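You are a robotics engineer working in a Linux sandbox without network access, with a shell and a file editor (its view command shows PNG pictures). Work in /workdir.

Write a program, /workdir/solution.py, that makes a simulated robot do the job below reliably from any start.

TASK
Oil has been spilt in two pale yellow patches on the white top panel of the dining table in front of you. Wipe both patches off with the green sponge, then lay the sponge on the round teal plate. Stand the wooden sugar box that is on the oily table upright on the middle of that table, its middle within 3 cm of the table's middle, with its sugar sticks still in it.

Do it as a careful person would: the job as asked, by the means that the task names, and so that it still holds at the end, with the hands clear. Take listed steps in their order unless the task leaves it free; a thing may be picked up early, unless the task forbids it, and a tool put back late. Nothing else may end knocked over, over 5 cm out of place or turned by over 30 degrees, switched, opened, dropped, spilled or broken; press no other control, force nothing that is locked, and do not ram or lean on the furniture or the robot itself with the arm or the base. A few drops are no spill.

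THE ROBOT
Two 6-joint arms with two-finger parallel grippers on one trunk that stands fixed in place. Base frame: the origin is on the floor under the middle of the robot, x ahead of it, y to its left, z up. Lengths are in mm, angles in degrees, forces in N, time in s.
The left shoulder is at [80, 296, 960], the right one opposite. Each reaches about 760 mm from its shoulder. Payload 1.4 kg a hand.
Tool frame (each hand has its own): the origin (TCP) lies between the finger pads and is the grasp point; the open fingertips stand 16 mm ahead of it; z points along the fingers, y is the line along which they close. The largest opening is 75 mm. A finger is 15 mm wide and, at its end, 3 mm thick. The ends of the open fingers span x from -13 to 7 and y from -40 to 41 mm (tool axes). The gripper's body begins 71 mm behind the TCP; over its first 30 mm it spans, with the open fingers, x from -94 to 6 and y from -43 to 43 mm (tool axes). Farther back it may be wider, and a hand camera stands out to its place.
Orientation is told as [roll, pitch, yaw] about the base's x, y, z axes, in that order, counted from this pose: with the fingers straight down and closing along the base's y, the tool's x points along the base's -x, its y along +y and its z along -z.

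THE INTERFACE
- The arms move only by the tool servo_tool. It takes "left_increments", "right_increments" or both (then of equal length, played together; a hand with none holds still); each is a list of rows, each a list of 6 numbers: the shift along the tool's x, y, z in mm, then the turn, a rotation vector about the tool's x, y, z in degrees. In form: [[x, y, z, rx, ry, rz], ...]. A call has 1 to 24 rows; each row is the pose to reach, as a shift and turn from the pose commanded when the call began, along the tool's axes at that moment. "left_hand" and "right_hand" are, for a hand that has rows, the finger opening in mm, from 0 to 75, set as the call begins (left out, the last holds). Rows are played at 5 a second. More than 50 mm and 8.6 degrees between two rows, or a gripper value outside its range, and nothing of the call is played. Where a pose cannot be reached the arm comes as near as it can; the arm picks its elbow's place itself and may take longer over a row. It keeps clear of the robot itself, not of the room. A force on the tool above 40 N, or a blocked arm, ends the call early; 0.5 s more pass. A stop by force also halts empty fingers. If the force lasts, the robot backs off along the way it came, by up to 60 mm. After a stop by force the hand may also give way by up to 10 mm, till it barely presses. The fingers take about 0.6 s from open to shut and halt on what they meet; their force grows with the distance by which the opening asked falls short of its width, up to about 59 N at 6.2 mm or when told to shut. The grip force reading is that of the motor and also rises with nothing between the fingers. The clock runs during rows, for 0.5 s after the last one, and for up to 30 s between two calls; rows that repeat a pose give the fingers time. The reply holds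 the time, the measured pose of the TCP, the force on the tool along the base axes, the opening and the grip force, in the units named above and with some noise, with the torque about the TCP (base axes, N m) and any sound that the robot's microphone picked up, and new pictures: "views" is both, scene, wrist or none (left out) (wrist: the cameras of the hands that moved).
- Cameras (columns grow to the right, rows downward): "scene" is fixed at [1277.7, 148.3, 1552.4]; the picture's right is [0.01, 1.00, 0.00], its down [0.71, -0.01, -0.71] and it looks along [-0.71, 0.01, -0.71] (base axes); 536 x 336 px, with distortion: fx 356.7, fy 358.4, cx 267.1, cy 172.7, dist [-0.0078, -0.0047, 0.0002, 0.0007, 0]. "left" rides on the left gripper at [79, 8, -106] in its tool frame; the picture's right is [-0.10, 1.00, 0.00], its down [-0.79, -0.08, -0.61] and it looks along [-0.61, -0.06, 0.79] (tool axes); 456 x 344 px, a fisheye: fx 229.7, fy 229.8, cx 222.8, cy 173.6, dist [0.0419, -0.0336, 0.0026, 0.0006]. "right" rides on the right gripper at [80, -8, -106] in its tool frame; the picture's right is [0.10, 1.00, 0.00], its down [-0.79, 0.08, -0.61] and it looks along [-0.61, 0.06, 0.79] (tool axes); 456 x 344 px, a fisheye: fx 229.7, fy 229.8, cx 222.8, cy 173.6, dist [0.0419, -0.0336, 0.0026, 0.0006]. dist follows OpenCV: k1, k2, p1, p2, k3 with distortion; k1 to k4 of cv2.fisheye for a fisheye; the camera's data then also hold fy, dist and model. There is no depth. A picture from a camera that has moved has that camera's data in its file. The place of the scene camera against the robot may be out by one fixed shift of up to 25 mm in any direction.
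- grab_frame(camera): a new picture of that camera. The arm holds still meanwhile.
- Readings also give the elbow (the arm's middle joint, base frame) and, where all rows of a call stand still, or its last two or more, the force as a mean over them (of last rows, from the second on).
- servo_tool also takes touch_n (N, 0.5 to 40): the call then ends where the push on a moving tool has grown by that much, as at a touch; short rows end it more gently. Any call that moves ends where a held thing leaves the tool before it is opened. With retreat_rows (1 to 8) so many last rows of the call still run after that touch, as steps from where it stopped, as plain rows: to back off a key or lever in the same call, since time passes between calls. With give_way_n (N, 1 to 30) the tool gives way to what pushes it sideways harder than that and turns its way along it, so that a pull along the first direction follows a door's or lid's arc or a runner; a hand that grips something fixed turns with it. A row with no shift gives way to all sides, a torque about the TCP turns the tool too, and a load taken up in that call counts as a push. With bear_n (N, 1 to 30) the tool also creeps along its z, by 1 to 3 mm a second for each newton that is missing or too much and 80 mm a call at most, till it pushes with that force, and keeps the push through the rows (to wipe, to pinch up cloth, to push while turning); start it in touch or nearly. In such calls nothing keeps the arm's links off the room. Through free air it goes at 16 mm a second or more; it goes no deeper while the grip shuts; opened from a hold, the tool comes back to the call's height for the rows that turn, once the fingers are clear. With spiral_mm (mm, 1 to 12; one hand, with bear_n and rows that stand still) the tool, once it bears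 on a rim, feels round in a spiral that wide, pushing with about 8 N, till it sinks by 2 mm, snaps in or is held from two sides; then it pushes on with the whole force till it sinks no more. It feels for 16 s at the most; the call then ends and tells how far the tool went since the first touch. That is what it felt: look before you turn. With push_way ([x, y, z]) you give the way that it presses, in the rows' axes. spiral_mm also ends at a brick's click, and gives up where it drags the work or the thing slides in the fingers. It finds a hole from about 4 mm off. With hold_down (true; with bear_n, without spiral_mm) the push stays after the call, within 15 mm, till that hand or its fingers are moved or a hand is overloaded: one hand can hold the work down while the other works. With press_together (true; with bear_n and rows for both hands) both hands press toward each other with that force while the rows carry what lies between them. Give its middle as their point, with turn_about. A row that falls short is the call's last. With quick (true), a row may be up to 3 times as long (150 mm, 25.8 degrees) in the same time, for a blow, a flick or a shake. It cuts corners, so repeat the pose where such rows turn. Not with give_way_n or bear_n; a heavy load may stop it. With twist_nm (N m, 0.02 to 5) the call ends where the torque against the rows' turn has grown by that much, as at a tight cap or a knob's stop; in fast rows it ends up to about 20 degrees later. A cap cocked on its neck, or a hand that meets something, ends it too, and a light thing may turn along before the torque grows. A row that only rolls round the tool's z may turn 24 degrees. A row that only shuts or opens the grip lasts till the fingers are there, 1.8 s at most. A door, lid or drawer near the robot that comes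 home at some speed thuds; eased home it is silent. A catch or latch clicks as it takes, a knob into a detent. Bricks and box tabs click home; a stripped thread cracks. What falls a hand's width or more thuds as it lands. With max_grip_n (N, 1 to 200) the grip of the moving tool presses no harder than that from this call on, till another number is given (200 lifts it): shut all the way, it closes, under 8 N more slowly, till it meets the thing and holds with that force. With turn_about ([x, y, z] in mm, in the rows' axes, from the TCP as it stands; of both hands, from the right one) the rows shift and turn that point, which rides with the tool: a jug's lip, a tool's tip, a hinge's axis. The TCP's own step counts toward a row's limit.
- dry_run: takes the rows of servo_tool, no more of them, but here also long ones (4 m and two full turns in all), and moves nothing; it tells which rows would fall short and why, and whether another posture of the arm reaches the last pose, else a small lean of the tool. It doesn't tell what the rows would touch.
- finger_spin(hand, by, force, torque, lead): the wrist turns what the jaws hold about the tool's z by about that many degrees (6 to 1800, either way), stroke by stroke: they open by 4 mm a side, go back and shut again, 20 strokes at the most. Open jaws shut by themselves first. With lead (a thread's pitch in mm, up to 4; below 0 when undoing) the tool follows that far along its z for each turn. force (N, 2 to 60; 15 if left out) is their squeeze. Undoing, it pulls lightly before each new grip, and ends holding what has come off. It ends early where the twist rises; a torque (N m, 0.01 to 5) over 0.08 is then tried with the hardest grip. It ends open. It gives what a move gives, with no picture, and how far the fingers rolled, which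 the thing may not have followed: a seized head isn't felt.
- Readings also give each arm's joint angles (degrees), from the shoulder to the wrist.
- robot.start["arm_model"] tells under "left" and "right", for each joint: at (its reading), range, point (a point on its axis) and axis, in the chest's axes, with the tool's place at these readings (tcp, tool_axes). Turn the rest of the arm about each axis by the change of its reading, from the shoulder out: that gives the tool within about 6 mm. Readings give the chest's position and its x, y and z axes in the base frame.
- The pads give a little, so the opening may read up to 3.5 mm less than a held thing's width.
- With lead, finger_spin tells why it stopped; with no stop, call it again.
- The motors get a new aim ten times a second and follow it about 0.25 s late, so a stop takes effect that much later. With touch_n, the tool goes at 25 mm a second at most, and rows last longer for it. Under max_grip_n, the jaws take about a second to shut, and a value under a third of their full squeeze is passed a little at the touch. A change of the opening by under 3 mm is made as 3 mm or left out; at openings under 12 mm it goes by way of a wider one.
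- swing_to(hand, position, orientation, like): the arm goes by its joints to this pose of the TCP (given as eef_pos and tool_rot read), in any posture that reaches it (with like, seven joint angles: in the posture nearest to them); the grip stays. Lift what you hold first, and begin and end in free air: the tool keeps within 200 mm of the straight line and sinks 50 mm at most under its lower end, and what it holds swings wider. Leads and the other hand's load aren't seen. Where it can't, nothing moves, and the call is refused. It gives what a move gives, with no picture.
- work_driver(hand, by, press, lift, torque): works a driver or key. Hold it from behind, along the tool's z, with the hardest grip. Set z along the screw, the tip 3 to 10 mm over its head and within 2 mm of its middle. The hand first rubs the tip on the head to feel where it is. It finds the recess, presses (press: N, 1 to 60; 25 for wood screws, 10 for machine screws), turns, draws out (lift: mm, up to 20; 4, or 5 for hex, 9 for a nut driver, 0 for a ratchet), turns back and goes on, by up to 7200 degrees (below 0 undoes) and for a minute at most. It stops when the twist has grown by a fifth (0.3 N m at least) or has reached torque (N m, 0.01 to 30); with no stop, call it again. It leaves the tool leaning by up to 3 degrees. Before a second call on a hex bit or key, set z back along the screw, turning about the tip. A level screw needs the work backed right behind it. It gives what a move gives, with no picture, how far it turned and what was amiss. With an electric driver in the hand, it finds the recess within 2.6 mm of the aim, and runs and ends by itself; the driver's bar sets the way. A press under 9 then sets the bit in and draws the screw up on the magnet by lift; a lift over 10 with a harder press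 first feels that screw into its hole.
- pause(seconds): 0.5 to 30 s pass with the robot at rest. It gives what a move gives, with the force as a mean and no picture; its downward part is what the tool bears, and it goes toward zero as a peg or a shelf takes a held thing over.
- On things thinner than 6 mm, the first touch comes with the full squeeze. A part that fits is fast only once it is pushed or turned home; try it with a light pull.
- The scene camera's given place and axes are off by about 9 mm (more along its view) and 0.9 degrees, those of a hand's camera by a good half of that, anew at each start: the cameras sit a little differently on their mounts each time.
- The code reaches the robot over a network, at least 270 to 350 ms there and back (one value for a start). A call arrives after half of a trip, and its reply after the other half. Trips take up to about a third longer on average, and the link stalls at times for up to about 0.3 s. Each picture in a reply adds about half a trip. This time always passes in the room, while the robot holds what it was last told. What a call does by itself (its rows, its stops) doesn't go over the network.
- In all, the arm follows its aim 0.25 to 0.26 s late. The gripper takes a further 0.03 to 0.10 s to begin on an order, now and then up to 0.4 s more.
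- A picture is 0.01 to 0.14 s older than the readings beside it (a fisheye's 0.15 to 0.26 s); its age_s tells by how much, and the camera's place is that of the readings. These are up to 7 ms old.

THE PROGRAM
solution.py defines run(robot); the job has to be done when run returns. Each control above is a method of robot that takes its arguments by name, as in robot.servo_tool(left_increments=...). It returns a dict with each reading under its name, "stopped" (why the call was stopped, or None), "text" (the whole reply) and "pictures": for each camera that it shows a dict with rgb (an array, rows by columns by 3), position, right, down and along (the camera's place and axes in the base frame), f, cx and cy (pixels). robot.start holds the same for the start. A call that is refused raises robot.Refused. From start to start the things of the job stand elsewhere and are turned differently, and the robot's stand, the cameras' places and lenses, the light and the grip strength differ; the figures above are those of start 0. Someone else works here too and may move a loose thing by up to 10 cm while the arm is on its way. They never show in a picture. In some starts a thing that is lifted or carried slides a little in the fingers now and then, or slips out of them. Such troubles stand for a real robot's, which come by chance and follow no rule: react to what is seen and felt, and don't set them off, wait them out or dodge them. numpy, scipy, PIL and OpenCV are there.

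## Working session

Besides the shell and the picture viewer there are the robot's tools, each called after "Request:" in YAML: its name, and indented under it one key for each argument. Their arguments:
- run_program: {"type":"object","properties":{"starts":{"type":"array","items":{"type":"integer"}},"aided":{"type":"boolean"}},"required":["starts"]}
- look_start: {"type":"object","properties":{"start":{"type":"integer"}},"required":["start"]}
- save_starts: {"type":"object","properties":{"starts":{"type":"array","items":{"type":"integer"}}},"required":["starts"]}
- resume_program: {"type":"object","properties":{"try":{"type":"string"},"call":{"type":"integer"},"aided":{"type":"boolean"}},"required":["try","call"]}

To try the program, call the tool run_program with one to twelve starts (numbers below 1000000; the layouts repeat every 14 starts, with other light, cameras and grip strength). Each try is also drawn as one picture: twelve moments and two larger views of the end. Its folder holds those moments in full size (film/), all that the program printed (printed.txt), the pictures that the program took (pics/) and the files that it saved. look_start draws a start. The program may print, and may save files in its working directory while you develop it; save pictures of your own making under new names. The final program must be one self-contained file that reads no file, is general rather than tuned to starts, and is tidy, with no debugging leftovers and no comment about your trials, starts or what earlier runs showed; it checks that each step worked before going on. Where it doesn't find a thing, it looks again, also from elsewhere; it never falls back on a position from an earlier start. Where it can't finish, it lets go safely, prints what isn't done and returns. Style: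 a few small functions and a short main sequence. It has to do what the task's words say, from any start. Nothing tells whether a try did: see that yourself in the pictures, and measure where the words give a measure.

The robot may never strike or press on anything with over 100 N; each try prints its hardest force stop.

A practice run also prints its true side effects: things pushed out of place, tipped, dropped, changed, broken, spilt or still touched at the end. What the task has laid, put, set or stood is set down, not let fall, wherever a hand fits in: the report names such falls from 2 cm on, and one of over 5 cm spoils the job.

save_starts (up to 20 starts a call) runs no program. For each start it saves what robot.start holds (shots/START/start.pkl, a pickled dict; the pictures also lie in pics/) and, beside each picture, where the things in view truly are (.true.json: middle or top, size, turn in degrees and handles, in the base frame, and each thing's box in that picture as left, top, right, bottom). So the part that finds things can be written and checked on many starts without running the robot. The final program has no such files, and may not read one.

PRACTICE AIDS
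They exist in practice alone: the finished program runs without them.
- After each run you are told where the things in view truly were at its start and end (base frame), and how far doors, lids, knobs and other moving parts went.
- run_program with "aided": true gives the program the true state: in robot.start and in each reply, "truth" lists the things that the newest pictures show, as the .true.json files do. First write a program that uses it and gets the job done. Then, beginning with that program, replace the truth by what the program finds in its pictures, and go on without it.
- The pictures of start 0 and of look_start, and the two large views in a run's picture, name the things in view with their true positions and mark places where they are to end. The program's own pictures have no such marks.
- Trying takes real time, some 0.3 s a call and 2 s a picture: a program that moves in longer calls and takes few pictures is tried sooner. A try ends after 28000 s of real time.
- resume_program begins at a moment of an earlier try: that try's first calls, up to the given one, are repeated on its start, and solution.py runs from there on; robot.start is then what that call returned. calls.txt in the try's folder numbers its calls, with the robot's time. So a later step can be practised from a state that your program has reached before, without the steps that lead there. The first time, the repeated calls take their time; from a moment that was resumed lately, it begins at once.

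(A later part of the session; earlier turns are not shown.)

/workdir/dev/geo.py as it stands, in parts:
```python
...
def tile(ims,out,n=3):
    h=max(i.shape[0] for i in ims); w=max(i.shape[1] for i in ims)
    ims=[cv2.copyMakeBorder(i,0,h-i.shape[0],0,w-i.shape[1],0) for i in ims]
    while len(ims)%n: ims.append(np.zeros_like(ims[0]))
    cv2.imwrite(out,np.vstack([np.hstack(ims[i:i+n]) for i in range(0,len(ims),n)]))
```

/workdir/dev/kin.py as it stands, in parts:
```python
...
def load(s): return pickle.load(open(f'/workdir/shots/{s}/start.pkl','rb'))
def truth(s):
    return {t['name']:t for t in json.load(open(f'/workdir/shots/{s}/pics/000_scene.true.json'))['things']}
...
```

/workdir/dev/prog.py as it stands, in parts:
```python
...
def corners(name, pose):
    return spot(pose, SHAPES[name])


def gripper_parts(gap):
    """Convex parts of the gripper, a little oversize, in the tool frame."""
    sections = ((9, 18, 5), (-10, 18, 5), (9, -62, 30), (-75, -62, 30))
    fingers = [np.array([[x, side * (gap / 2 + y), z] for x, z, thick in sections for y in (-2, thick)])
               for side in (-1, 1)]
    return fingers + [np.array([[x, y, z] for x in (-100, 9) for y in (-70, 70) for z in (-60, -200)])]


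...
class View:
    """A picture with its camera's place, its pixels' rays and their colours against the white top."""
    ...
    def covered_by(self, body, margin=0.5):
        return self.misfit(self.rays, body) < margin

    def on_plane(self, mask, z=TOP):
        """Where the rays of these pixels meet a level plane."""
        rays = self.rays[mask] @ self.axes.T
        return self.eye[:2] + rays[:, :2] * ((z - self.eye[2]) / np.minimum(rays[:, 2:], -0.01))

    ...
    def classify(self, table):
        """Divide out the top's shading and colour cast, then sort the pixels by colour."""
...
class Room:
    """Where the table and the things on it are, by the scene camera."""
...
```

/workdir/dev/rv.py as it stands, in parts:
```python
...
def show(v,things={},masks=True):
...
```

View /workdir/dev/m1.png

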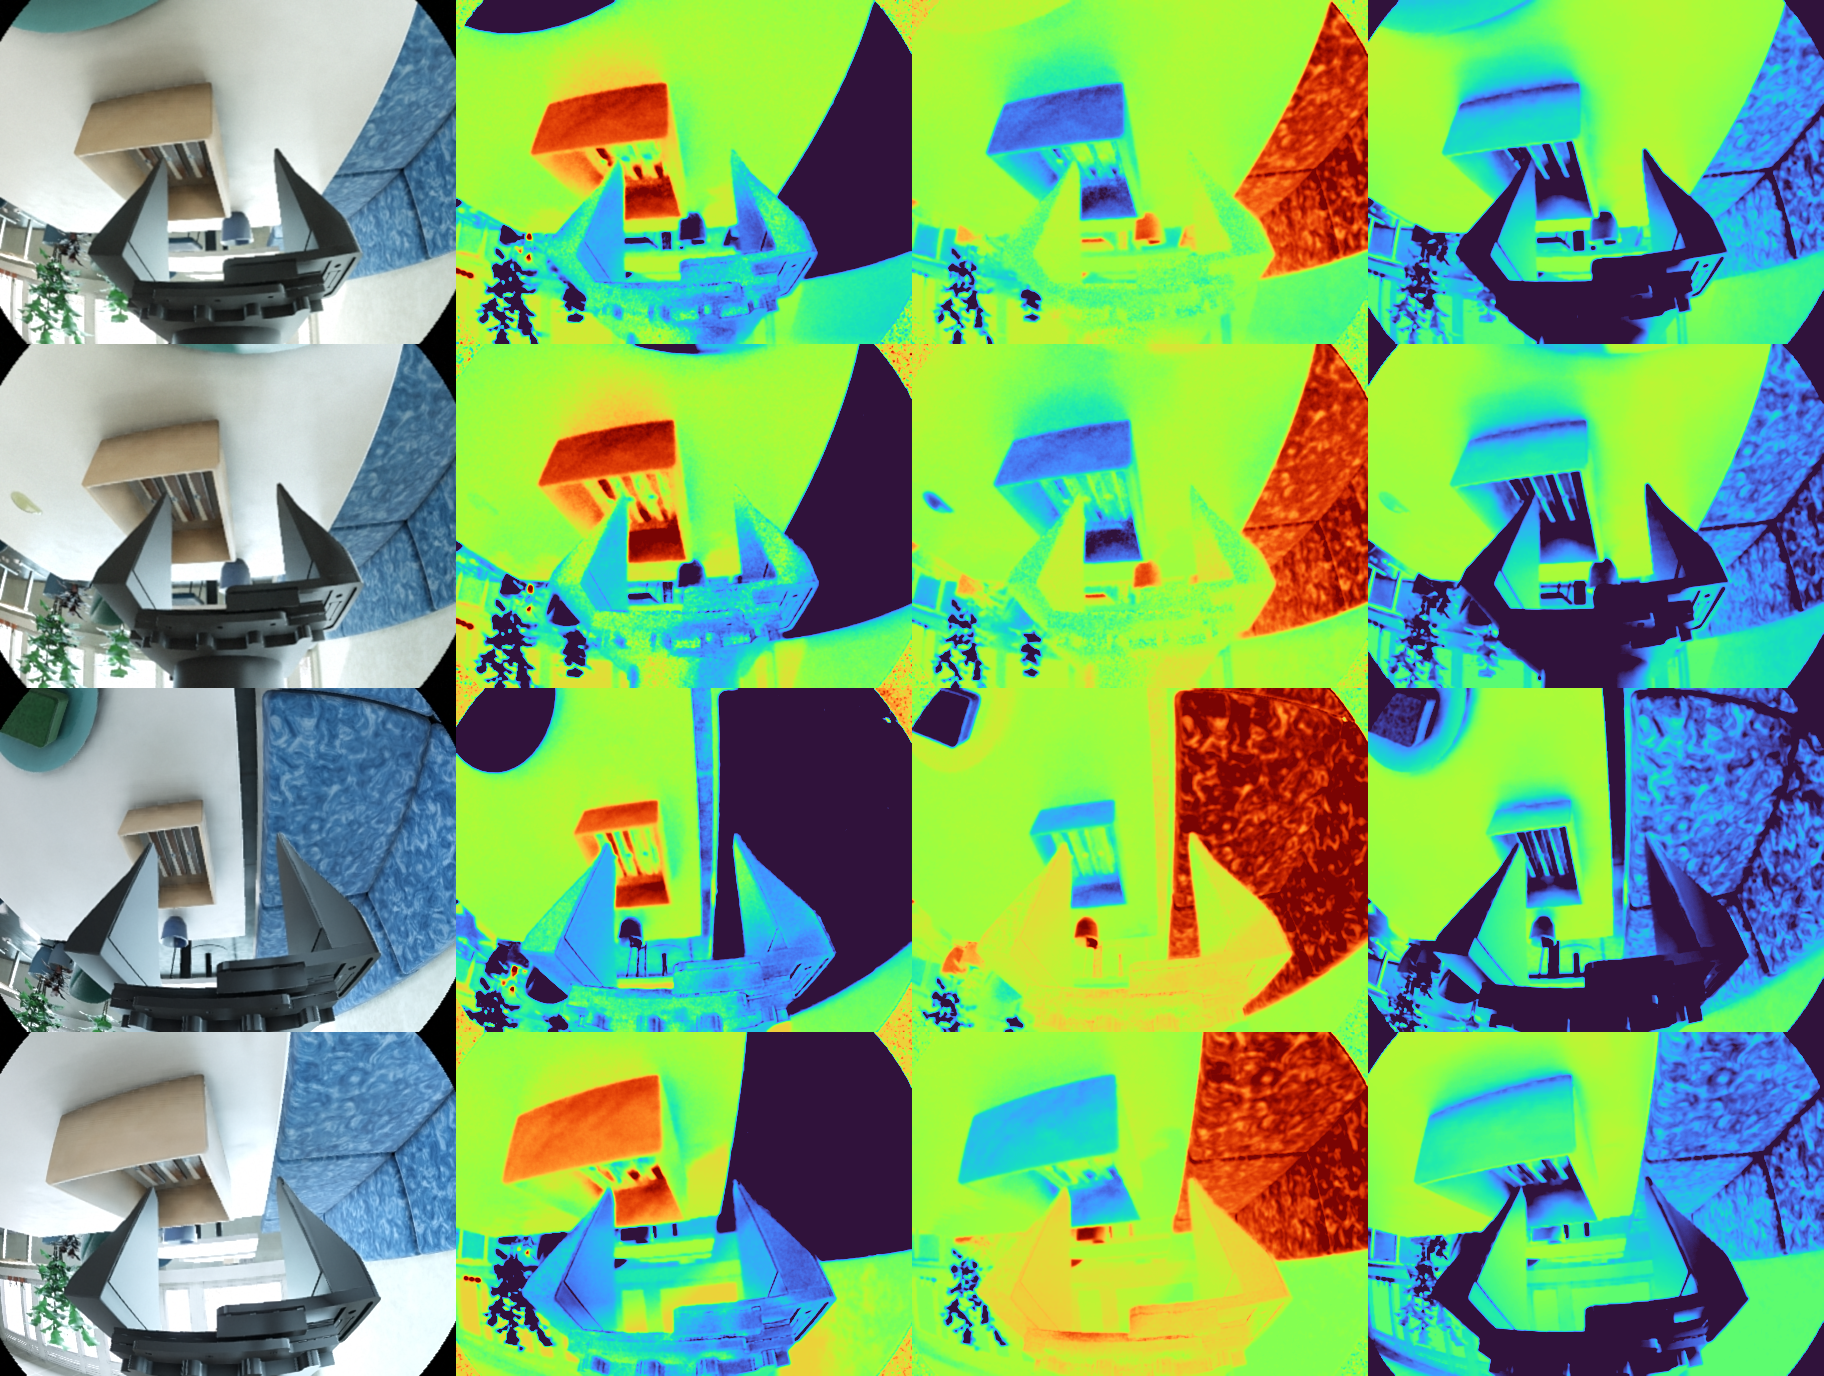

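```bash
cd /workdir/dev; grep -c "out of reach" ../runs/006_start3/printed.txt; sed -n 20,60p ../runs/006_start3/printed.txt | cut -c1-220; cat > t_oil.py <<'E'
from rv import *
class R: pass
REG=pickle.load(open('reg_all.pkl','rb')); out=[]
for s in range(60):
    S=load(s); T=truth(s); table=np.r_[T['first dining table']['top'],0]
    for cam in('scene','left','right'):
        v=prog.View(S['pictures'][cam])
        if cam!='scene':
            t=np.array(S[cam+'_eef_pos']); Rt=rpy(*S[cam+'_tool_rot'])
            for b in prog.gripper_parts(75): v.hidden|=v.covered_by(b@Rt.T+t,8)
        v.axes,v.eye,_=REG[s,cam]; v.pivot=v.eye; v.classify(table)
        top=v.top&v.covered_by(prog.corners('table',table),-4)
        for k,n in(('sponge','sponge'),('plate','teal plate'),('box','wooden sugar box')):
            top&=~v.covered_by(prog.corners(k,np.r_[T[n]['centre'][:2],750,0]),4)
        P=v.on_plane(top)-table[:2]; d=np.minimum(np.linalg.norm(P-[-160,-62],axis=1),np.linalg.norm(P-[-8,-110],axis=1))
        sm=lambda m:cv2.blur(m.astype(np.float32),(3,3))[top]
        out.append((s,cam,P,d,sm(v.warm),sm(v.cool),sm(v.light)))
pickle.dump(out,open('oil.pkl','wb'))
E
python t_oil.py; python - <<'E'
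from rv import *
out=pickle.load(open('oil.pkl','rb'))
for cam in('scene','left','right'):
    rows=[]
    for s,c,P,d,w,co,l in out:
        if c!=cam: continue
        r=[s]
        for q in([-160,-62],[-8,-110]):
            m=np.linalg.norm(P-q,axis=1)<12
            r+= [np.median(w[m]),np.median(co[m]),np.median(l[m])] if m.sum()>8 else [np.nan]*3
        f=(d>50)&(l>-.4)&(np.abs(w)<-co/3)
        r+=[np.sort(co[f])[8] if f.sum()>9 else 0, np.sort((co-0.2*np.minimum(l,0))[f])[8] if f.sum()>9 else 0]
        rows.append(r)
    a=np.array(rows); np.set_printoptions(suppress=True,linewidth=150)
    print(cam); print(np.nanpercentile(a[:,1:],[0,5,50,95,100],axis=0).round(3))
ims=[]
class R: pass
for s in(6,51,8,15,44,54):
    r=R(); r.start=load(s); room=prog.Room(r); ims+=[r.start['pictures']['scene']['rgb'][:,:,::-1],show(room.view,room.things)]
tile(ims,'m1.png',4)
E
```

```text
6
  13 t19.9 r n1 [ 466.7 -152.3  818.4] [0.2, -38.3, 0.1] F[-4.2, -0.8, 0.4] gap 75.0 0.0N 75  
  14 t21.7 r n5 [ 487.2 -153.7  785.9] [-0.4, -37.7, 1.7] F[-4.0, -1.3, 1.5] gap 75.0 0.0N   
  15 t23.2 r n3 [ 500.5 -153.1  773.2] [0.3, -38.5, 1.5] F[-5.4, 0.1, 1.1] gap 75.0 0.1N   
  16 t24.2 r n1 [ 500.5 -152.9  773.3] [0.3, -38.5, 1.6] F[-2.9, -0.5, 1.3] gap 75.0 0.1N  {'views': 'wrist'} 
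    [16] wrist sponge [ 499.2 -141.3  735.4  -88.4] score 0.55
  17 t30.5 r n8 [ 503.9 -152.1  775.4] [0.7, -39.1, 1.4] F[-2.1, -0.6, 2.6] gap 32.2 8.9N 0 {'max_grip_n': 15} 
  18 t31.5 r n1 [ 504.  -152.   775.4] [0.7, -39.2, 1.3] F[-3.0, -0.6, 3.2] gap 32.2 9.3N  {'views': 'wrist'} 
  19 t33.4 r n4 [ 498.7 -154.8  791. ] [-0.5, -36.4, 2.1] F[-0.3, 0.2, -2.8] gap 29.4 9.1N   
  20 t34.7 r n2 [ 505.3 -152.4  807.2] [0.0, -37.8, 1.8] F[3.3, 1.4, -4.5] gap 29.4 9.4N   
  21 t35.8 r n1 [ 505.4 -152.2  807.6] [0.1, -37.8, 1.8] F[0.9, 0.1, -3.0] gap 29.4 9.4N  {'views': 'wrist'} 
  22 t39.1 r n11 [ 666.3 -103.4  822.8] [-0.9, -39.7, 21.2] F[-8.8, -2.7, 0.4] gap 29.4 9.1N   
  23 t40.3 r n2 [ 663.5 -104.3  806.2] [0.1, -38.0, 21.2] F[0.6, 0.4, 0.6] gap 29.4 9.2N   
  24 t42.0 r n4 [ 664.1 -102.8  781.7] [0.1, -38.6, 21.3] F[-5.3, -2.1, 3.7] gap 29.4 9.0N   
  25 t43.2 r n1 [ 664.6 -102.6  780.6] [0.1, -38.8, 21.3] F[5.7, 1.8, 2.2] gap 29.4 9.8N   
  26 t44.2 r n1 [ 664.9 -103.7  778.6] [0.1, -38.7, 21.1] F[-12.4, -3.4, 5.2] gap 29.4 9.3N   
  27 t45.4 r n1 [ 664.7 -103.   776.1] [0.0, -39.0, 21.3] F[-8.4, -2.8, 4.4] gap 29.4 10.3N   
  28 t48.3 r n10 [ 665.5 -102.4  775.5] [0.0, -39.2, 21.3] F[-1.4, -0.3, 6.2] gap 29.4 10.2N  {'bear_n': 3} 
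  29 t50.5 r n7 [656.7 -62.7 773.6] [-3.0, -41.8, 20.9] F[2.1, -3.2, 5.0] gap 29.8 10.6N  {'bear_n': 3} 
  30 t52.0 r n3 [646.6 -42.2 772.8] [-3.0, -43.5, 20.7] F[8.1, 0.0, 5.1] gap 29.8 11.0N  {'bear_n': 3} 
  31 t53.0 r n1 [642.1 -40.5 772.9] [-2.7, -44.5, 20.6] F[8.6, 0.9, 3.4] gap 29.8 10.3N  {'bear_n': 3} 
  32 t54.1 r n1 [642.  -40.4 772.7] [-2.7, -44.5, 20.6] F[8.7, -0.2, 4.3] gap 29.8 11.3N  {'views': 'wrist'} 
  34 t57.1 r n7 [648.7 -57.  770. ] [3.8, -46.1, 21.2] F[5.1, 5.6, 5.3] gap 29.8 11.2N  {'bear_n': 3} 
  35 t59.0 r n5 [662.2 -98.7 769.6] [4.6, -46.3, 21.8] F[4.5, 5.8, 4.5] gap 29.8 10.5N  {'bear_n': 3} 
  36 t60.0 r n1 [662.1 -98.7 769.4] [4.6, -46.3, 21.7] F[1.8, 5.9, 5.3] gap 29.8 10.5N  {'views': 'wrist'} 
  38 t62.8 r n6 [656.3 -84.3 767.9] [-1.0, -47.0, 21.1] F[0.3, -1.0, 7.0] gap 29.8 11.5N  {'bear_n': 3} 
  39 t64.7 r n5 [647.1 -62.  768.1] [-4.1, -47.3, 20.6] F[1.7, -5.2, 7.8] gap 29.8 11.1N  {'bear_n': 3} 
  40 t65.9 r n2 [638.5 -43.2 768.2] [-3.7, -47.3, 20.3] F[-3.7, -6.6, 7.9] gap 29.8 11.4N  {'bear_n': 3} 
  41 t67.0 r n1 [638.6 -43.1 768.5] [-3.7, -47.3, 20.3] F[0.0, -4.8, 6.9] gap 29.8 11.0N  {'views': 'wrist'} 
  43 t69.4 r n4 [618.6 -30.8 775.8] [1.9, -32.5, 22.5] F[-8.8, -5.5, 4.6] gap 29.4 9.8N   
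  44 t71.2 r n4 [623.2 -36.8 779.2] [1.8, -34.4, 21.7] F[0.6, 1.0, 0.8] gap 29.4 10.3N   
  45 t72.8 r n4 [626.  -49.6 785.1] [0.7, -34.0, 20.9] F[-5.1, -1.9, -1.3] gap 29.4 8.8N   
  46 t74.3 r n3 [637.1 -46.6 802.6] [-0.6, -37.3, 21.5] F[-5.2, -1.7, -1.5] gap 29.4 9.0N   
  47 t76.7 r n8 [522.7 -54.8 811.2] [-0.8, -38.6, 32.4] F[7.5, 3.1, -1.3] gap 29.4 9.2N   
  48 t77.8 r n1 [518.4 -52.5 807.8] [-0.2, -38.5, 33.2] F[4.9, 2.8, -0.8] gap 29.4 9.5N   
  49 t79.7 r n5 [520.9 -50.5 786.2] [-0.1, -39.2, 33.0] F[0.4, -0.7, 3.7] gap 29.4 8.6N   
  50 t81.0 r n2 [520.4 -51.  779.9] [0.2, -38.9, 32.9] F[-6.5, -3.8, 3.5] gap 29.4 9.3N   
  51 t82.0 r n1 [520.  -49.8 779. ] [0.1, -39.0, 33.0] F[-1.6, -1.2, 4.3] gap 29.4 9.8N   
  52 t83.1 r n1 [520.2 -49.7 777.9] [0.0, -38.6, 32.6] F[-4.3, -2.9, 3.7] gap 29.4 10.0N   
  53 t84.1 r n1 [519.7 -50.  777.4] [-0.2, -38.5, 33.0] F[-2.8, -1.5, 3.6] gap 29.4 10.8N   
  54 t87.0 r n10 [521.4 -48.8 773.5] [-0.2, -38.9, 33.0] F[-3.9, -2.1, 7.1] gap 29.8 10.7N  {'bear_n': 5} 
  55 t89.2 r n7 [500.2  -4.7 773.7] [-2.7, -41.4, 32.7] F[2.7, -1.5, 6.2] gap 29.8 10.5N  {'bear_n': 5} 
scene
[[-0.026 -0.24  -0.177 -0.031 -0.225 -0.154 -0.067 -0.023]
 [-0.02  -0.234 -0.159 -0.024 -0.218 -0.142 -0.063 -0.022]
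 [-0.014 -0.215 -0.132 -0.016 -0.2   -0.11  -0.047 -0.015]
 [-0.005 -0.168 -0.09  -0.01  -0.092 -0.028 -0.024 -0.006]
 [ 0.002 -0.088 -0.009 -0.007 -0.076 -0.019 -0.013 -0.005]]
left
[[-0.036 -0.229 -0.951 -0.019 -0.228 -0.144 -0.102 -0.045]
 [-0.028 -0.221 -0.16  -0.019 -0.228 -0.144 -0.077 -0.03 ]
 [-0.014 -0.203 -0.126 -0.019 -0.228 -0.144 -0.055 -0.016]
 [-0.007 -0.183 -0.101 -0.019 -0.228 -0.144 -0.033 -0.009]
 [-0.005 -0.164 -0.096 -0.019 -0.228 -0.144 -0.012 -0.006]]
right
[[-0.035 -0.149 -0.078 -0.033 -0.183 -0.145 -0.075 -0.029]
 [-0.027 -0.142 -0.06  -0.027 -0.172 -0.103 -0.065 -0.024]
 [-0.017 -0.084 -0.023 -0.02  -0.127 -0.064 -0.039 -0.008]
 [-0.012 -0.064 -0.001 -0.015 -0.06  -0.005 -0.012 -0.004]
 [-0.011 -0.008  0.003 -0.014 -0.057  0.002 -0.008 -0.003]]
```

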